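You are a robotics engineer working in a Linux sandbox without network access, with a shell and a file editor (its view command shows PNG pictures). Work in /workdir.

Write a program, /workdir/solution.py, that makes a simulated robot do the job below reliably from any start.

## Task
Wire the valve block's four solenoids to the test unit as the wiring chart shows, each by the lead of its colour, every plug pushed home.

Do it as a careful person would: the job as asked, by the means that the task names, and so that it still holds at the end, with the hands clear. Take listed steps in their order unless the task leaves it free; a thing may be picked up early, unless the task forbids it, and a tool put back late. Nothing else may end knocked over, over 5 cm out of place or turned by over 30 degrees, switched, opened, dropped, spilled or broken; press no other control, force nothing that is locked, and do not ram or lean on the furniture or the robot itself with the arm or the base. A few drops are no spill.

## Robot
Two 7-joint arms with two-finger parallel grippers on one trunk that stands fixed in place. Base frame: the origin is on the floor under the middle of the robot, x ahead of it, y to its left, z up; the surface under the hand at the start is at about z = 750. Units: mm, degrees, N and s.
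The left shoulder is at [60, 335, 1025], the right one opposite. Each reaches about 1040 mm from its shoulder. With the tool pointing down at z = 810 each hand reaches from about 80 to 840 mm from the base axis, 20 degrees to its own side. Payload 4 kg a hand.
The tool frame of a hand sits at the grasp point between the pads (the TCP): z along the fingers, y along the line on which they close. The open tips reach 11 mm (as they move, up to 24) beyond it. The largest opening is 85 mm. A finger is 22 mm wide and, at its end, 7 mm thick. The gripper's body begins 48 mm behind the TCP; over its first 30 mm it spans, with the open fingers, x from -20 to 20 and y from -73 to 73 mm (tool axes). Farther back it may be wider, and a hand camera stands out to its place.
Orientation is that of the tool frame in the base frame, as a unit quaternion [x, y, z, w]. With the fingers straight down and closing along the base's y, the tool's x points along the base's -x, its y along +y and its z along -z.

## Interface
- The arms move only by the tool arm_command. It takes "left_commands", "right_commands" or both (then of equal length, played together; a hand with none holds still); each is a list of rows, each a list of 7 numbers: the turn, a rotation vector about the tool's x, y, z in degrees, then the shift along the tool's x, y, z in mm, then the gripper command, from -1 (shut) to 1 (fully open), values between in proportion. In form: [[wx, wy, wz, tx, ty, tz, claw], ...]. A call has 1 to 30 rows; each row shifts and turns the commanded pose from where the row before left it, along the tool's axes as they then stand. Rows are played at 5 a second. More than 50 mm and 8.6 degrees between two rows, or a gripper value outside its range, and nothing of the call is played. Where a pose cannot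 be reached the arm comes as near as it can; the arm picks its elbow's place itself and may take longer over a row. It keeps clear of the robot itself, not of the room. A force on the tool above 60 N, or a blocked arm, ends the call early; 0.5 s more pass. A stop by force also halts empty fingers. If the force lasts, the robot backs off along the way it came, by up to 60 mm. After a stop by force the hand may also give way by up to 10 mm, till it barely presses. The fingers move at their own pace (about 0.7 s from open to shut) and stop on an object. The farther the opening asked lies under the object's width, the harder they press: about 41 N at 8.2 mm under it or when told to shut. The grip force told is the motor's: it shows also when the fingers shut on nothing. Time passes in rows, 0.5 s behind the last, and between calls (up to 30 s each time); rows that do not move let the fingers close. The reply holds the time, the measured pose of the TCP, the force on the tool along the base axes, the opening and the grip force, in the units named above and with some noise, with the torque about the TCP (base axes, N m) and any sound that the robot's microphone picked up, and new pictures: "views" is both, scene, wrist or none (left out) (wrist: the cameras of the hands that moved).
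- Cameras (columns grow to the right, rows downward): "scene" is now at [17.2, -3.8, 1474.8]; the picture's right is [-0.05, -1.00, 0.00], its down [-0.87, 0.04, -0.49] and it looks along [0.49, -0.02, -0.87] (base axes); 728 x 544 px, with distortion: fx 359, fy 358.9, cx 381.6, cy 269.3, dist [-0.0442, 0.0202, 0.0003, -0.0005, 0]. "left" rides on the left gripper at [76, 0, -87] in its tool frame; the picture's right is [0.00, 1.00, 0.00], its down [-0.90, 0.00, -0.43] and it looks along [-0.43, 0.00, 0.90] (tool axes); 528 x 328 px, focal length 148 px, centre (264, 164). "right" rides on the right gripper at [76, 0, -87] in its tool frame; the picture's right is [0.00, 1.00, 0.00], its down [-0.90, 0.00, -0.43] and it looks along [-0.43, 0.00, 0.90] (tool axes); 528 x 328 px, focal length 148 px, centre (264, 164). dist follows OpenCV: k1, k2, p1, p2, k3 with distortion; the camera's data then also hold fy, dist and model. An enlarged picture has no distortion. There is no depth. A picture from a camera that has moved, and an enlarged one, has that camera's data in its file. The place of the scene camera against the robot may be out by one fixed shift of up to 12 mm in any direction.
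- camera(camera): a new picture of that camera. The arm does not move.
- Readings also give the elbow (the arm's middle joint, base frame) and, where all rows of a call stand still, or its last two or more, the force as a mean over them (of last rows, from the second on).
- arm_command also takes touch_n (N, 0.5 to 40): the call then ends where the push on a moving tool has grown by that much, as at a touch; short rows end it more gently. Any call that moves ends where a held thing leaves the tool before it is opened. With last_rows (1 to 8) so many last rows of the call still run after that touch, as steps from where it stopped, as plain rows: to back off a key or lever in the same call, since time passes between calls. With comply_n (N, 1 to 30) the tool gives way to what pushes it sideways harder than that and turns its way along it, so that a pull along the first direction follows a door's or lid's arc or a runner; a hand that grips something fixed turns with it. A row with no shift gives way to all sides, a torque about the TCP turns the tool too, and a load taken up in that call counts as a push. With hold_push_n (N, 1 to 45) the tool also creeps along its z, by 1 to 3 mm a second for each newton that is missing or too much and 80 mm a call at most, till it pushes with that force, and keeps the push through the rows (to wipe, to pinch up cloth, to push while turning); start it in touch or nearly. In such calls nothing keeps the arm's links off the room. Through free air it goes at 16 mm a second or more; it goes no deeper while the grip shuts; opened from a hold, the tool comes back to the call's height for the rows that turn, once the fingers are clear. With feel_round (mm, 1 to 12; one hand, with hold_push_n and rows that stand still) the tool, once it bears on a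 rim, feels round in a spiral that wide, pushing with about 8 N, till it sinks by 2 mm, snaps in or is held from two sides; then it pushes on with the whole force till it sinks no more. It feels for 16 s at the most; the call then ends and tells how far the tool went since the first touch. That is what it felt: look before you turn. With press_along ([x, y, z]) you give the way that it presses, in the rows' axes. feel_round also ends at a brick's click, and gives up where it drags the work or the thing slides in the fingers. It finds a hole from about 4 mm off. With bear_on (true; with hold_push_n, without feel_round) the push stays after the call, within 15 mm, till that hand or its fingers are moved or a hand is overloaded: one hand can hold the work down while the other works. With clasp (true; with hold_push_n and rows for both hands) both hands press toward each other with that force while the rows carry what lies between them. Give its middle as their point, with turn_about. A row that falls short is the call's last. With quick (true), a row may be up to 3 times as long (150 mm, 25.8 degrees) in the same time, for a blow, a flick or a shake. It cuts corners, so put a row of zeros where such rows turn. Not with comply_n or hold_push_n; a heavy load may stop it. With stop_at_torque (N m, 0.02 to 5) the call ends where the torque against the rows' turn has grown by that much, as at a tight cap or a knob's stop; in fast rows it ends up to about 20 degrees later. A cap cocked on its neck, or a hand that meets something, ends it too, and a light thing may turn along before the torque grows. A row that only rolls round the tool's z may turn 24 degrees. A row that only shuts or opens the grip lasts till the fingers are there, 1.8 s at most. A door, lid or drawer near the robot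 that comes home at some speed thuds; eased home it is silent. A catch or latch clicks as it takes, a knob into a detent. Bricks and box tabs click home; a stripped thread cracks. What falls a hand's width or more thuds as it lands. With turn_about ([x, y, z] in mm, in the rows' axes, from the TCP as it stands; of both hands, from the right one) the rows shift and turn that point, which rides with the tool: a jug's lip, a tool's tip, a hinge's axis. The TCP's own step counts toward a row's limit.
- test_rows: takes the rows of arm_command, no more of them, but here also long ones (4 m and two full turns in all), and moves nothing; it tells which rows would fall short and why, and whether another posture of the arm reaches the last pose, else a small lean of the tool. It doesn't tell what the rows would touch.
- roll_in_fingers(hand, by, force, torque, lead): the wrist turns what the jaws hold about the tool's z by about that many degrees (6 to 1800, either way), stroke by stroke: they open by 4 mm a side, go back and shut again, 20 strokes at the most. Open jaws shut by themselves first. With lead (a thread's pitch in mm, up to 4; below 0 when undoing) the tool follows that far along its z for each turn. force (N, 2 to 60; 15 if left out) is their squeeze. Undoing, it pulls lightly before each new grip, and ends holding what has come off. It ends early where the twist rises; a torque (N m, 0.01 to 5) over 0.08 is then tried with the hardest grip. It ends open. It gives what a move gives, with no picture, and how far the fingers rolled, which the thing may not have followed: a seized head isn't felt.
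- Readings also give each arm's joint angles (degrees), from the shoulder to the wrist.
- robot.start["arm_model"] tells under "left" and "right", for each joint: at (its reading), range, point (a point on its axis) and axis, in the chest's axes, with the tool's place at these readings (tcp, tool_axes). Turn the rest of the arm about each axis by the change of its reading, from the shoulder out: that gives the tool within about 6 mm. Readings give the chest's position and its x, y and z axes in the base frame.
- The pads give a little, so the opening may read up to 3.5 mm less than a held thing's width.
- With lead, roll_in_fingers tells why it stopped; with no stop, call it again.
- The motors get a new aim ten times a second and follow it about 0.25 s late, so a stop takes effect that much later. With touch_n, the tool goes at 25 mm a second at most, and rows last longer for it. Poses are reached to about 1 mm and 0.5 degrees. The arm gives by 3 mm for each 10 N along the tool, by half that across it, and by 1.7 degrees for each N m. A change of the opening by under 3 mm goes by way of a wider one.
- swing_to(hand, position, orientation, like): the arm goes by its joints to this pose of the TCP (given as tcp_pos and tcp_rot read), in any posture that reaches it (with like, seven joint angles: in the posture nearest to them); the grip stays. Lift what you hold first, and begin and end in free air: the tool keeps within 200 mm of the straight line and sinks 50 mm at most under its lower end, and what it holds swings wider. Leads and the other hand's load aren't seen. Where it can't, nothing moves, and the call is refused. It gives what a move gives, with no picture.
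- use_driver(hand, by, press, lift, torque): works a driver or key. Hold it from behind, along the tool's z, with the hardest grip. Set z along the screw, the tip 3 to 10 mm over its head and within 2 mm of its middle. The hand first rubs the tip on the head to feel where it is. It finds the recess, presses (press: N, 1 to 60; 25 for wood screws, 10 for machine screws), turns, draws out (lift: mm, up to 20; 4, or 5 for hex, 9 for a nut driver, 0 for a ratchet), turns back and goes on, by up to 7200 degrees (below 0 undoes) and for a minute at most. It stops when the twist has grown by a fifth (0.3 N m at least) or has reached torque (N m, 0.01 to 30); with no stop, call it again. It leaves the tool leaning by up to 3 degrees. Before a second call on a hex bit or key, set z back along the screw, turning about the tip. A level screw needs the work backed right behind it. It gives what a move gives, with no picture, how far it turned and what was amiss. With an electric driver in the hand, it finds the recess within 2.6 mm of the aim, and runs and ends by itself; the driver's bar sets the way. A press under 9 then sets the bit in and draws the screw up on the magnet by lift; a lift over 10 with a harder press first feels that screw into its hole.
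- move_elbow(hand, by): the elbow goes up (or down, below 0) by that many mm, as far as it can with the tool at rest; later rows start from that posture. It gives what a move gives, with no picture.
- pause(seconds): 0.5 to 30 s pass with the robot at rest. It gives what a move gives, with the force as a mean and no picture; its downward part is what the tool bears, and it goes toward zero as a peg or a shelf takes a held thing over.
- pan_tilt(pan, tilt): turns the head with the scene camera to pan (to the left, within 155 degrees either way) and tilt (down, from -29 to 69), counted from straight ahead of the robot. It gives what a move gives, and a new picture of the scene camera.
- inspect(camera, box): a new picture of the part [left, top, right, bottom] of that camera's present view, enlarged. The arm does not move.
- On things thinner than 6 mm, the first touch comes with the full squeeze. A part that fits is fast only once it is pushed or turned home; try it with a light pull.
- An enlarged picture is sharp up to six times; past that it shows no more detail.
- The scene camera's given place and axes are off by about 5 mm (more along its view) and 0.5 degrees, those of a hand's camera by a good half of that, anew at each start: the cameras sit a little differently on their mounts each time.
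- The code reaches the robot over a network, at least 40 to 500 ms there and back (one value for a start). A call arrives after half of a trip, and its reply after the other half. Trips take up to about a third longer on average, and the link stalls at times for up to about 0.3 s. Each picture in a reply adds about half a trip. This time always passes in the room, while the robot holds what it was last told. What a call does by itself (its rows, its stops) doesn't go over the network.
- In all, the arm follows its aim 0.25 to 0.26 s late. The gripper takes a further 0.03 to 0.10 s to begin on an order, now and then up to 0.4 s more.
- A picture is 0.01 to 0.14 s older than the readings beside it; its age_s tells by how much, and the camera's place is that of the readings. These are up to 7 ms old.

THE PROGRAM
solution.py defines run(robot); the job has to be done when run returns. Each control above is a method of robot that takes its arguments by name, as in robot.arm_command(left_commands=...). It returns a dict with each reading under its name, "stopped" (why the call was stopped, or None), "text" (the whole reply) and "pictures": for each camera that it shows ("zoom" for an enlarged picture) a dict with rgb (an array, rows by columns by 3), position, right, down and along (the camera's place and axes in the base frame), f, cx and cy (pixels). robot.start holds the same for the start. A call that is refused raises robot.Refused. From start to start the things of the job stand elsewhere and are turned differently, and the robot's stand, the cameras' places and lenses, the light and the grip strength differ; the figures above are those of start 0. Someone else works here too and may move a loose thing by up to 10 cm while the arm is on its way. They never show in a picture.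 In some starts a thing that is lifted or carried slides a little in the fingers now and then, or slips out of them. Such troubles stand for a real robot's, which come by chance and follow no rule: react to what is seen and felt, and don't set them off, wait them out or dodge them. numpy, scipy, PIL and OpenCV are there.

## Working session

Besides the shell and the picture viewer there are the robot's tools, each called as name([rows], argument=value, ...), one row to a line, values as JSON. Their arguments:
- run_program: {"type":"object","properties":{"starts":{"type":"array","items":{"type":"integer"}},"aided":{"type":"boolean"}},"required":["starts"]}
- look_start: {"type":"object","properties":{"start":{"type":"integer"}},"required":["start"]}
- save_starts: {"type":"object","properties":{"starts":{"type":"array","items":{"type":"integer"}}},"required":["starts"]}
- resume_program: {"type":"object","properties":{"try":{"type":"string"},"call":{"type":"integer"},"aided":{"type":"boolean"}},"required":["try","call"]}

Start 0 reads:
time: 0.0
left_tcp_pos: [425.6, 174.2, 1085.1]
left_tcp_rot: [0.0, 1.0, 0.0, 0.0]
left_ft_force: [0.6, 0.0, 0.3]
left_moment: [0.03, 0.03, -0.01]
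left_opening: 85.3
left_grasp_force: 0.2
left_joint angles: [-1.0, 14.2, -31.3, 85.1, 7.4, 82.7, 149.5]
left_elbow: [159.1, 337.2, 1430.7]
right_tcp_pos: [423.4, -179.5, 1101.4]
right_tcp_rot: [0.0, 1.0, 0.0, 0.0]
right_ft_force: [0.5, 0.5, -0.1]
right_moment: [0.04, -0.01, 0.02]
right_opening: 85.2
right_grasp_force: 0.1
right_joint angles: [-16.7, 17.8, -54.1, 82.7, 14.3, 86.7, 143.2]
right_elbow: [174.1, -371.0, 1427.8]
chest position: [0.1, -0.2, 1024.6]
chest axes: [[1.0, 0.0004, 0.0], [-0.0004, 1.0, 0.0], [0.0, 0.0, 1.0]]
head pan, tilt: [-2.9, 60.8]
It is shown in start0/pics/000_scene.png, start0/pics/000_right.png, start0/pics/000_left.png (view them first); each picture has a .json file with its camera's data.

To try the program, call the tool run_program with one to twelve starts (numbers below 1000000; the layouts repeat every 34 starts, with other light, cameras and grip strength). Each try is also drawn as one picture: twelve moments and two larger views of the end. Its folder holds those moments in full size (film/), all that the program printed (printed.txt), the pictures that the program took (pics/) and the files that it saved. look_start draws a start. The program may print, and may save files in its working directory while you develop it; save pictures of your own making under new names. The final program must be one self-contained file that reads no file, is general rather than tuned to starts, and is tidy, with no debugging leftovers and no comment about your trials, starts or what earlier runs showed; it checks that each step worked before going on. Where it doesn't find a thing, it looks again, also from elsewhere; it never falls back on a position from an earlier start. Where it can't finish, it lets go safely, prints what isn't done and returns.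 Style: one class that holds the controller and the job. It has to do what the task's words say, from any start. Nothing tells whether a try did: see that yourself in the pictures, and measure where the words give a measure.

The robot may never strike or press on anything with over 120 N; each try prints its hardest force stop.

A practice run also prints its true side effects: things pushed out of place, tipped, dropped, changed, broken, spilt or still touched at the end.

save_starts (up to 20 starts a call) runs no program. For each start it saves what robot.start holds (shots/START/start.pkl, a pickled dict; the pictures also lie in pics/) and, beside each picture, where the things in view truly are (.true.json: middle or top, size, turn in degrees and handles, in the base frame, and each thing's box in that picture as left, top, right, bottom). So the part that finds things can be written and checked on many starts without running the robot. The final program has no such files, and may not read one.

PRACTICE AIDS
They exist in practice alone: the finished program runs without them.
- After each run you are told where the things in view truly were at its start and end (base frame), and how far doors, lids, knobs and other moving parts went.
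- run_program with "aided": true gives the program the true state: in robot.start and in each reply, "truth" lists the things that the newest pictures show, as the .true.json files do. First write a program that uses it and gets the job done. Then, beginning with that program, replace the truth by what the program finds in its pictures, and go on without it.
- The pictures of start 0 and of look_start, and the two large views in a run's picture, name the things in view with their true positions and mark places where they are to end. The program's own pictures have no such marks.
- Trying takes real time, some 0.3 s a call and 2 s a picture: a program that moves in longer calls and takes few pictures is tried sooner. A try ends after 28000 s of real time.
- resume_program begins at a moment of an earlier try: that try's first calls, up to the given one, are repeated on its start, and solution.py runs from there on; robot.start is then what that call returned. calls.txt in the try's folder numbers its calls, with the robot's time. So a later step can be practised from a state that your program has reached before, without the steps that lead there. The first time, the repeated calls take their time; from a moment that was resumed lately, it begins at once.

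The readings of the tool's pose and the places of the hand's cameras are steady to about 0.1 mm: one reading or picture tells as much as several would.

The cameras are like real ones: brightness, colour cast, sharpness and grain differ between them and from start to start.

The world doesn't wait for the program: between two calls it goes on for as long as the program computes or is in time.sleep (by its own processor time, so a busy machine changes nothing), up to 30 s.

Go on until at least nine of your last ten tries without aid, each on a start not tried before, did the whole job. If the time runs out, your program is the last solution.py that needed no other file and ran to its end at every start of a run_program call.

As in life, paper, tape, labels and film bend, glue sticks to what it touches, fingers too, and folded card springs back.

```bash
cd /workdir && ls -laR . | head -50 && cat start0/pics/*.json && nproc && free -g && python3 -V && pip list 2>/dev/null
```

```text
.:
total 16
drwxr-xr-x  4 agent agent 4096 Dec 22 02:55 .
drwxr-xr-x 22 root  root  4096 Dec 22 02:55 ..
drwxr-xr-x  2 agent agent 4096 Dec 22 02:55 pics
drwxr-xr-x  3 agent agent 4096 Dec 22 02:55 start0

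./pics:
total 8
drwxr-xr-x 2 agent agent 4096 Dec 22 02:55 .
drwxr-xr-x 4 agent agent 4096 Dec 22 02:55 ..

./start0:
total 12
drwxr-xr-x 3 agent agent 4096 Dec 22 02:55 .
drwxr-xr-x 4 agent agent 4096 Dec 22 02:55 ..
drwxr-xr-x 2 agent agent 4096 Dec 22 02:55 pics

./start0/pics:
total 1080
drwxr-xr-x 2 agent agent   4096 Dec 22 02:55 .
drwxr-xr-x 3 agent agent   4096 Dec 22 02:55 ..
-rw-r--r-- 1 agent agent    192 Jan  1  1970 000_left.json
-rw-r--r-- 1 agent agent 259129 Jan  1  1970 000_left.png
-rw-r--r-- 1 agent agent    194 Jan  1  1970 000_right.json
-rw-r--r-- 1 agent agent 273603 Jan  1  1970 000_right.png
-rw-r--r-- 1 agent agent    272 Jan  1  1970 000_scene.json
-rw-r--r-- 1 agent agent 545479 Jan  1  1970 000_scene.png
{"position": [348.7, 175.3, 1171.0], "right": [-0.0015, 1.0, 0.0011], "down": [0.9022, 0.0009, 0.4312], "along": [0.4312, 0.0016, -0.9022], "f": 147.6, "cx": 264.0, "cy": 164.0, "age_s": 0.02}{"position": [346.8, -179.8, 1187.8], "right": [-0.0013, 1.0, 0.0012], "down": [0.9023, 0.0007, 0.4311], "along": [0.4311, 0.0016, -0.9023], "f": 147.6, "cx": 264.0, "cy": 164.0, "age_s": 0.047}{"position": [17.2, -3.8, 1474.8], "right": [-0.0511, -0.9987, 0.0], "down": [-0.872, 0.0446, -0.4875], "along": [0.4869, -0.0249, -0.8731], "f": 359.0, "cx": 381.6, "cy": 269.3, "fy": 358.9, "dist": [-0.0442, 0.0202, 0.0003, -0.0005, 0], "model": "radial", "age_s": 0.04}2
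               total        used        free      shared  buff/cache   available
Mem:               3           0           3           0           0           3
Swap:              0           0           0
Python 3.13.15
```

View /workdir/start0/pics/000_scene.png

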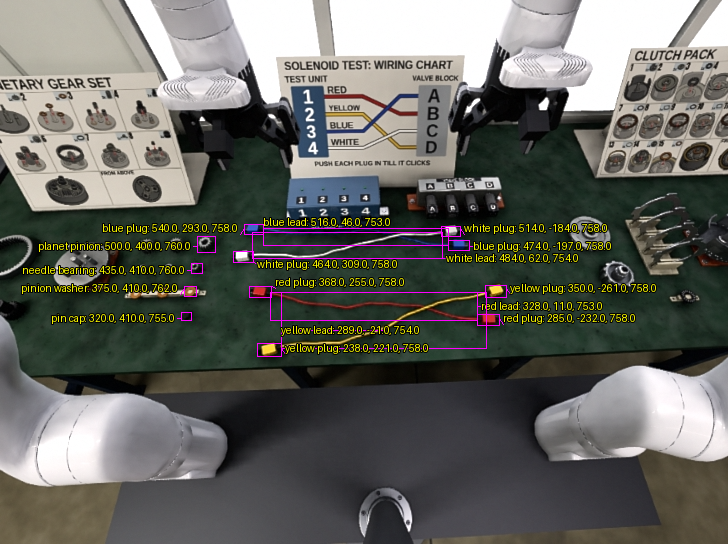

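View /workdir/start0/pics/000_right.png

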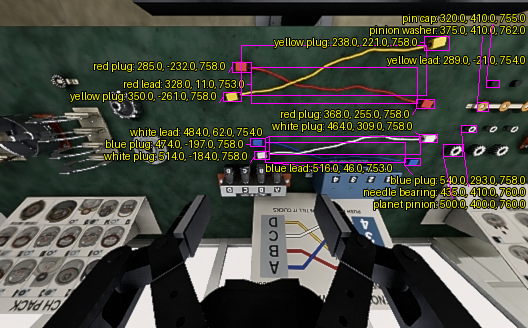

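View /workdir/start0/pics/000_left.png

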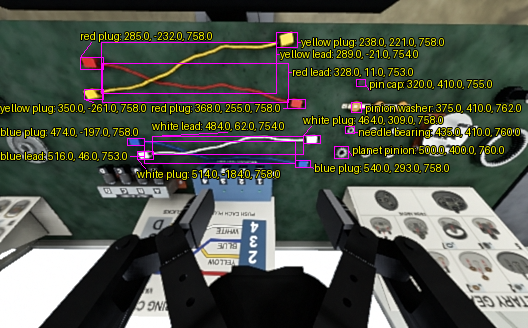

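save_starts(starts=[0,1,2,3,4,5,6,7,8,9,10,11,12,13,14,15,16,17,18,19])

```text
shots/0: start.pkl, pics/000_scene.true.json, pics/000_right.true.json, pics/000_left.true.json
shots/1: start.pkl, pics/000_scene.true.json, pics/000_right.true.json, pics/000_left.true.json
shots/2: start.pkl, pics/000_scene.true.json, pics/000_right.true.json, pics/000_left.true.json
shots/3: start.pkl, pics/000_scene.true.json, pics/000_right.true.json, pics/000_left.true.json
shots/4: start.pkl, pics/000_scene.true.json, pics/000_right.true.json, pics/000_left.true.json
shots/5: start.pkl, pics/000_scene.true.json, pics/000_right.true.json, pics/000_left.true.json
shots/6: start.pkl, pics/000_scene.true.json, pics/000_right.true.json, pics/000_left.true.json
shots/7: start.pkl, pics/000_scene.true.json, pics/000_right.true.json, pics/000_left.true.json
shots/8: start.pkl, pics/000_scene.true.json, pics/000_right.true.json, pics/000_left.true.json
shots/9: start.pkl, pics/000_scene.true.json, pics/000_right.true.json, pics/000_left.true.json
shots/10: start.pkl, pics/000_scene.true.json, pics/000_right.true.json, pics/000_left.true.json
shots/11: start.pkl, pics/000_scene.true.json, pics/000_right.true.json, pics/000_left.true.json
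shots/12: start.pkl, pics/000_scene.true.json, pics/000_right.true.json, pics/000_left.true.json
shots/13: start.pkl, pics/000_scene.true.json, pics/000_right.true.json, pics/000_left.true.json
shots/14: start.pkl, pics/000_scene.true.json, pics/000_right.true.json, pics/000_left.true.json
shots/15: start.pkl, pics/000_scene.true.json, pics/000_right.true.json, pics/000_left.true.json
shots/16: start.pkl, pics/000_scene.true.json, pics/000_right.true.json, pics/000_left.true.json
shots/17: start.pkl, pics/000_scene.true.json, pics/000_right.true.json, pics/000_left.true.json
shots/18: start.pkl, pics/000_scene.true.json, pics/000_right.true.json, pics/000_left.true.json
shots/19: start.pkl, pics/000_scene.true.json, pics/000_right.true.json, pics/000_left.true.json
```

```bash
cd /workdir && ls -R shots/0; python3 -c "
import json,pickle
for s in (0,1):
    d=json.load(open(f'shots/{s}/pics/000_scene.true.json'))
    print(type(d))
    for t in (d if isinstance(d,list) else d.items()): print(t)
d=pickle.load(open('shots/0/start.pkl','rb'))
for k,v in d.items():
    if k=='pictures':
        for c,p in v.items(): print(c,{a:(b if a!='rgb' else b.shape) for a,b in p.items()})
    else: print(k,v)
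"; python3 -c "import cv2,scipy,numpy,PIL;print(cv2.__version__,scipy.__version__,numpy.__version__,PIL.__version__)"; python3 -c "import matplotlib"; python3 -c "import torch"; python3 -c "import sklearn"; which gcc cc; fc-list | head
```

```text
shots/0:
pics
start.pkl

shots/0/pics:
000_left.json
000_left.png
000_left.true.json
000_right.json
000_right.png
000_right.true.json
000_scene.json
000_scene.png
000_scene.true.json
<class 'dict'>
('time_s', 0.0)
('things', [{'name': 'red lead', 'centre': [328.0, 11.0, 753.0], 'corners': [[286.0, -211.0, 758.0], [286.0, -211.0, 758.0], [365.0, 235.0, 758.0], [365.0, 235.0, 758.0]], 'top_z': 758.0, 'box': [270, 292, 477, 320]}, {'name': 'red plug', 'centre': [368.0, 255.0, 758.0], 'size': [18.0, 16.0, 46.0], 'yaw': -10.0, 'tilt': 90, 'foot_top_z': [750.0, 766.0], 'box': [249, 286, 271, 297]}, {'name': 'red plug', 'centre': [285.0, -232.0, 758.0], 'size': [18.0, 16.0, 46.0], 'yaw': 175.0, 'tilt': 90, 'foot_top_z': [750.0, 766.0], 'box': [477, 314, 499, 325]}, {'name': 'yellow lead', 'centre': [289.0, -21.0, 754.0], 'corners': [[243.0, 201.0, 758.0], [346.0, -240.0, 758.0], [346.0, -240.0, 758.0], [243.0, 201.0, 758.0]], 'top_z': 758.0, 'box': [281, 292, 486, 348]}, {'name': 'yellow plug', 'centre': [238.0, 221.0, 758.0], 'size': [18.0, 16.0, 46.0], 'yaw': 14.0, 'tilt': 90, 'foot_top_z': [750.0, 766.0], 'box': [257, 343, 281, 356]}, {'name': 'yellow plug', 'centre': [350.0, -261.0, 758.0], 'size': [18.0, 16.0, 46.0], 'yaw': -168.0, 'tilt': 90, 'foot_top_z': [750.0, 766.0], 'box': [485, 285, 506, 297]}, {'name': 'blue lead', 'centre': [516.0, 46.0, 753.0], 'corners': [[475.0, -176.0, 758.0], [475.0, -176.0, 758.0], [538.0, 272.0, 758.0], [538.0, 272.0, 758.0]], 'top_z': 758.0, 'box': [263, 228, 448, 245]}, {'name': 'blue plug', 'centre':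 [540.0, 293.0, 758.0], 'size': [18.0, 16.0, 46.0], 'yaw': -3.0, 'tilt': 90, 'foot_top_z': [750.0, 766.0], 'box': [244, 224, 263, 234]}, {'name': 'blue plug', 'centre': [474.0, -197.0, 758.0], 'size': [18.0, 16.0, 46.0], 'yaw': 177.0, 'tilt': 90, 'foot_top_z': [750.0, 766.0], 'box': [448, 240, 469, 250]}, {'name': 'white lead', 'centre': [484.0, 62.0, 754.0], 'corners': [[466.0, 288.0, 758.0], [511.0, -163.0, 758.0], [511.0, -163.0, 758.0], [466.0, 288.0, 758.0]], 'top_z': 758.0, 'box': [252, 232, 442, 258]}, {'name': 'white plug', 'centre': [464.0, 309.0, 758.0], 'size': [18.0, 16.0, 46.0], 'yaw': 7.0, 'tilt': 90, 'foot_top_z': [750.0, 766.0], 'box': [233, 251, 253, 262]}, {'name': 'white plug', 'centre': [514.0, -184.0, 758.0], 'size': [18.0, 16.0, 46.0], 'yaw': -172.0, 'tilt': 90, 'foot_top_z': [750.0, 766.0], 'box': [441, 226, 460, 236]}, {'name': 'needle bearing', 'centre': [435.0, 410.0, 760.0], 'size': [16.0, 16.0, 20.0], 'yaw': -90.0, 'tilt': 0, 'foot_top_z': [750.0, 770.0], 'box': [191, 263, 202, 273]}, {'name': 'planet pinion', 'centre': [500.0, 400.0, 760.0], 'size': [33.0, 33.0, 20.0], 'yaw': -90.0, 'tilt': 0, 'foot_top_z': [750.0, 770.0], 'box': [197, 236, 215, 252]}, {'name': 'pinion washer', 'centre': [375.0, 410.0, 762.0], 'size': [24.0, 24.0, 2.0], 'yaw': -90.0, 'tilt': 0, 'foot_top_z': [761.0, 763.0], 'box': [184, 286, 196, 296]}, {'name': 'pin cap', 'centre': [320.0, 410.0, 755.0], 'size': [16.0, 16.0, 11.0], 'yaw': -90.0, 'tilt': 0, 'foot_top_z': [750.0, 761.0], 'box': [181, 312, 191, 320]}])
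<class 'dict'>
('time_s', 0.0)
('things', [{'name': 'red lead', 'centre': [303.0, 73.0, 753.0], 'corners': [[288.0, 299.0, 758.0], [317.0, -150.0, 758.0], [317.0, -150.0, 758.0], [288.0, 299.0, 758.0]], 'top_z': 758.0, 'box': [204, 264, 419, 318]}, {'name': 'red plug', 'centre': [286.0, 319.0, 758.0], 'size': [18.0, 16.0, 46.0], 'yaw': 7.0, 'tilt': 90, 'foot_top_z': [750.0, 766.0], 'box': [181, 313, 204, 326]}, {'name': 'red plug', 'centre': [315.0, -171.0, 758.0], 'size': [18.0, 16.0, 46.0], 'yaw': 175.0, 'tilt': 90, 'foot_top_z': [750.0, 766.0], 'box': [419, 259, 442, 270]}, {'name': 'yellow lead', 'centre': [319.0, -12.0, 754.0], 'corners': [[279.0, -235.0, 758.0], [279.0, -235.0, 758.0], [352.0, 212.0, 758.0], [352.0, 212.0, 758.0]], 'top_z': 758.0, 'box': [246, 268, 463, 286]}, {'name': 'yellow plug', 'centre': [355.0, 233.0, 758.0], 'size': [18.0, 16.0, 46.0], 'yaw': -9.0, 'tilt': 90, 'foot_top_z': [750.0, 766.0], 'box': [223, 275, 247, 286]}, {'name': 'yellow plug', 'centre': [277.0, -256.0, 758.0], 'size': [18.0, 16.0, 46.0], 'yaw': 174.0, 'tilt': 90, 'foot_top_z': [750.0, 766.0], 'box': [463, 268, 486, 280]}, {'name': 'blue lead', 'centre': [444.0, -151.0, 754.0], 'corners': [[428.0, -377.0, 758.0], [428.0, -377.0, 758.0], [474.0, 72.0, 759.0], [474.0, 72.0, 759.0]], 'top_z': 759.0, 'box': [307, 204, 505, 227]}, {'name': 'blue plug', 'centre': [478.0, 93.0, 758.0], 'size': [18.0, 16.0, 46.0], 'yaw': -10.0, 'tilt': 89, 'foot_top_z': [750.0, 767.0], 'box': [286, 214, 307, 224]}, {'name': 'blue plug', 'centre': [426.0, -398.0, 758.0], 'size': [18.0, 16.0, 46.0], 'yaw': 175.0, 'tilt': 90, 'foot_top_z': [750.0, 766.0], 'box': [504, 199, 525, 210]}, {'name': 'white lead', 'centre': [470.0, -61.0, 753.0], 'corners': [[474.0, 166.0, 758.0], [467.0, -288.0, 758.0], [467.0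, -288.0, 758.0], [474.0, 166.0, 758.0]], 'top_z': 758.0, 'box': [265, 196, 463, 227]}, {'name': 'white plug', 'centre': [475.0, 187.0, 758.0], 'size': [18.0, 16.0, 46.0], 'yaw': -1.0, 'tilt': 90, 'foot_top_z': [750.0, 766.0], 'box': [244, 222, 266, 234]}, {'name': 'white plug', 'centre': [467.0, -309.0, 758.0], 'size': [18.0, 16.0, 46.0], 'yaw': 179.0, 'tilt': 90, 'foot_top_z': [750.0, 766.0], 'box': [463, 190, 482, 201]}, {'name': 'planet pinion', 'centre': [500.0, 400.0, 760.0], 'size': [33.0, 33.0, 20.0], 'yaw': -90.0, 'tilt': 0, 'foot_top_z': [750.0, 770.0], 'box': [147, 224, 167, 241]}, {'name': 'needle bearing', 'centre': [435.0, 410.0, 760.0], 'size': [16.0, 16.0, 20.0], 'yaw': -90.0, 'tilt': 0, 'foot_top_z': [750.0, 770.0], 'box': [144, 255, 156, 265]}, {'name': 'pinion washer', 'centre': [375.0, 410.0, 762.0], 'size': [24.0, 24.0, 2.0], 'yaw': -90.0, 'tilt': 0, 'foot_top_z': [761.0, 763.0], 'box': [142, 280, 154, 291]}, {'name': 'planet pinion', 'centre': [500.0, 470.0, 760.0], 'size': [33.0, 33.0, 20.0], 'yaw': -90.0, 'tilt': 0, 'foot_top_z': [750.0, 770.0], 'box': [114, 230, 134, 247]}])
stopped None
text time: 0.0
left_tcp_pos: [425.6, 174.2, 1085.1]
left_tcp_rot: [0.0, 1.0, 0.0, 0.0]
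left_ft_force: [0.6, 0.0, 0.3]
left_moment: [0.03, 0.03, -0.01]
left_opening: 85.3
left_grasp_force: 0.2
left_joint angles: [-1.0, 14.2, -31.3, 85.1, 7.4, 82.7, 149.5]
left_elbow: [159.1, 337.2, 1430.7]
right_tcp_pos: [423.4, -179.5, 1101.4]
right_tcp_rot: [0.0, 1.0, 0.0, 0.0]
right_ft_force: [0.5, 0.5, -0.1]
right_moment: [0.04, -0.01, 0.02]
right_opening: 85.2
right_grasp_force: 0.1
right_joint angles: [-16.7, 17.8, -54.1, 82.7, 14.3, 86.7, 143.2]
right_elbow: [174.1, -371.0, 1427.8]
chest position: [0.1, -0.2, 1024.6]
chest axes: [[1.0, 0.0004, 0.0], [-0.0004, 1.0, 0.0], [0.0, 0.0, 1.0]]
head pan, tilt: [-2.9, 60.8]
time 0.0
left_tcp_pos [425.6, 174.2, 1085.1]
left_tcp_rot [0.0, 1.0, 0.0, 0.0]
left_ft_force [0.6, 0.0, 0.3]
left_moment [0.03, 0.03, -0.01]
left_opening 85.3
left_grasp_force 0.2
left_joint angles [-1.0, 14.2, -31.3, 85.1, 7.4, 82.7, 149.5]
left_elbow [159.1, 337.2, 1430.7]
right_tcp_pos [423.4, -179.5, 1101.4]
right_tcp_rot [0.0, 1.0, 0.0, 0.0]
right_ft_force [0.5, 0.5, -0.1]
right_moment [0.04, -0.01, 0.02]
right_opening 85.2
right_grasp_force 0.1
right_joint angles [-16.7, 17.8, -54.1, 82.7, 14.3, 86.7, 143.2]
right_elbow [174.1, -371.0, 1427.8]
chest position [0.1, -0.2, 1024.6]
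chest axes [[1.0, 0.0004, 0.0], [-0.0004, 1.0, 0.0], [0.0, 0.0, 1.0]]
head pan, tilt [-2.9, 60.8]
scene {'position': array([  17.2,   -3.8, 1474.8]), 'right': array([-0.0511, -0.9987,  0.    ]), 'down': array([-0.872 ,  0.0446, -0.4875]), 'along': array([ 0.4869, -0.0249, -0.8731]), 'f': 359.0, 'cx': 381.6, 'cy': 269.3, 'fy': 358.9, 'dist': array([-0.0442,  0.0202,  0.0003, -0.0005,  0.    ]), 'model': 'radial', 'age_s': 0.04, 'rgb': (544, 728, 3)}
right {'position': array([ 346.8, -179.8, 1187.8]), 'right': array([-0.0013,  1.    ,  0.0012]), 'down': array([9.023e-01, 7.000e-04, 4.311e-01]), 'along': array([ 0.4311,  0.0016, -0.9023]), 'f': 147.6, 'cx': 264.0, 'cy': 164.0, 'age_s': 0.047, 'rgb': (328, 528, 3)}
left {'position': array([ 348.7,  175.3, 1171. ]), 'right': array([-0.0015,  1.    ,  0.0011]), 'down': array([9.022e-01, 9.000e-04, 4.312e-01]), 'along': array([ 0.4312,  0.0016, -0.9022]), 'f': 147.6, 'cx': 264.0, 'cy': 164.0, 'age_s': 0.02, 'rgb': (328, 528, 3)}
arm_model {'left': {'at': [-1.02, 14.22, -31.33, 85.11, 7.4, 82.73, 149.51], 'range': [[-175.0, 175.0], [-126.0, 126.0], [-175.0, 175.0], [2.0, 145.0], [-175.0, 175.0], [-117.0, 117.0], [-175.0, 175.0]], 'point': [[60.0, 330.0, -128.4], [59.9, 335.4, 0.0], [111.5, 342.7, 203.9], [160.0, 338.1, 408.7], [335.1, 227.7, 383.2], [425.6, 174.3, 369.8], [425.5, 174.2, 202.3]], 'axis': [[0.0, 0.0, -1.0], [-0.0178, 0.9998, 0.0], [0.2456, 0.0044, 0.9694], [0.4888, 0.863, -0.1277], [0.855, -0.503, -0.1264], [0.5071, 0.8619, 0.0], [0.0001, 0.0, -1.0]], 'slides': [False, False, False, False, False, False, False], 'tcp': [425.5, 174.2, 60.3], 'tool_axes': [[-1.0, -0.0004, -0.0001], [-0.0004, 1.0, 0.0], [0.0001, 0.0, -1.0]]}, 'right': {'at': [-16.73, 17.76, -54.06, 82.75, 14.32, 86.7, 143.18], 'range': [[-175.0, 175.0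], [-126.0, 126.0], [-175.0, 175.0], [2.0, 145.0], [-175.0, 175.0], [-117.0, 117.0], [-175.0, 175.0]], 'point': [[60.0, -330.0, -128.4], [58.5, -335.1, 0.0], [118.1, -359.7, 200.4], [175.9, -373.2, 402.3], [338.8, -243.4, 391.9], [423.3, -179.9, 385.9], [423.3, -179.7, 218.4]], 'axis': [[0.0, 0.0, 1.0], [0.2879, 0.9577, 0.0], [-0.2921, 0.0878, -0.9524], [-0.5695, 0.784, 0.2469], [-0.7991, -0.5985, 0.0573], [-0.5995, 0.8004, 0.0001], [-0.0001, -0.0002, 1.0]], 'slides': [False, False, False, False, False, False, False], 'tcp': [423.3, -179.7, 76.4], 'tool_axes': [[-1.0, -0.0002, -0.0001], [-0.0002, 1.0, 0.0002], [0.0001, 0.0002, -1.0]]}}
4.12.0 1.16.1 2.3.5 12.3.0Traceback (most recent call last):
  File "<string>", line 1, in <module>
    import matplotlib
ModuleNotFoundError: No module named 'matplotlib'
Traceback (most recent call last):
  File "<string>", line 1, in <module>
    import torch
ModuleNotFoundError: No module named 'torch'
Traceback (most recent call last):
  File "<string>", line 1, in <module>
    import sklearn
ModuleNotFoundError: No module named 'sklearn'
which: no gcc in (/usr/local/sbin:/usr/local/bin:/usr/sbin:/usr/bin:/sbin:/bin)
which: no cc in (/usr/local/sbin:/usr/local/bin:/usr/sbin:/usr/bin:/sbin:/bin)
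bash: fc-list: command not found
```

```bash
cd /workdir && mkdir -p v && python3 -c "
import cv2,numpy as np
for g in range(0,20,4):
    ims=[cv2.imread(f'shots/{s}/pics/000_scene.png') for s in range(g,g+4)]
    for s,i in zip(range(g,g+4),ims): cv2.putText(i,str(s),(10,530),0,1,(0,255,255),2)
    cv2.imwrite(f'v/m{g}.png',np.vstack([np.hstack(ims[:2]),np.hstack(ims[2:])]))
"
```

```text
(no output)
```

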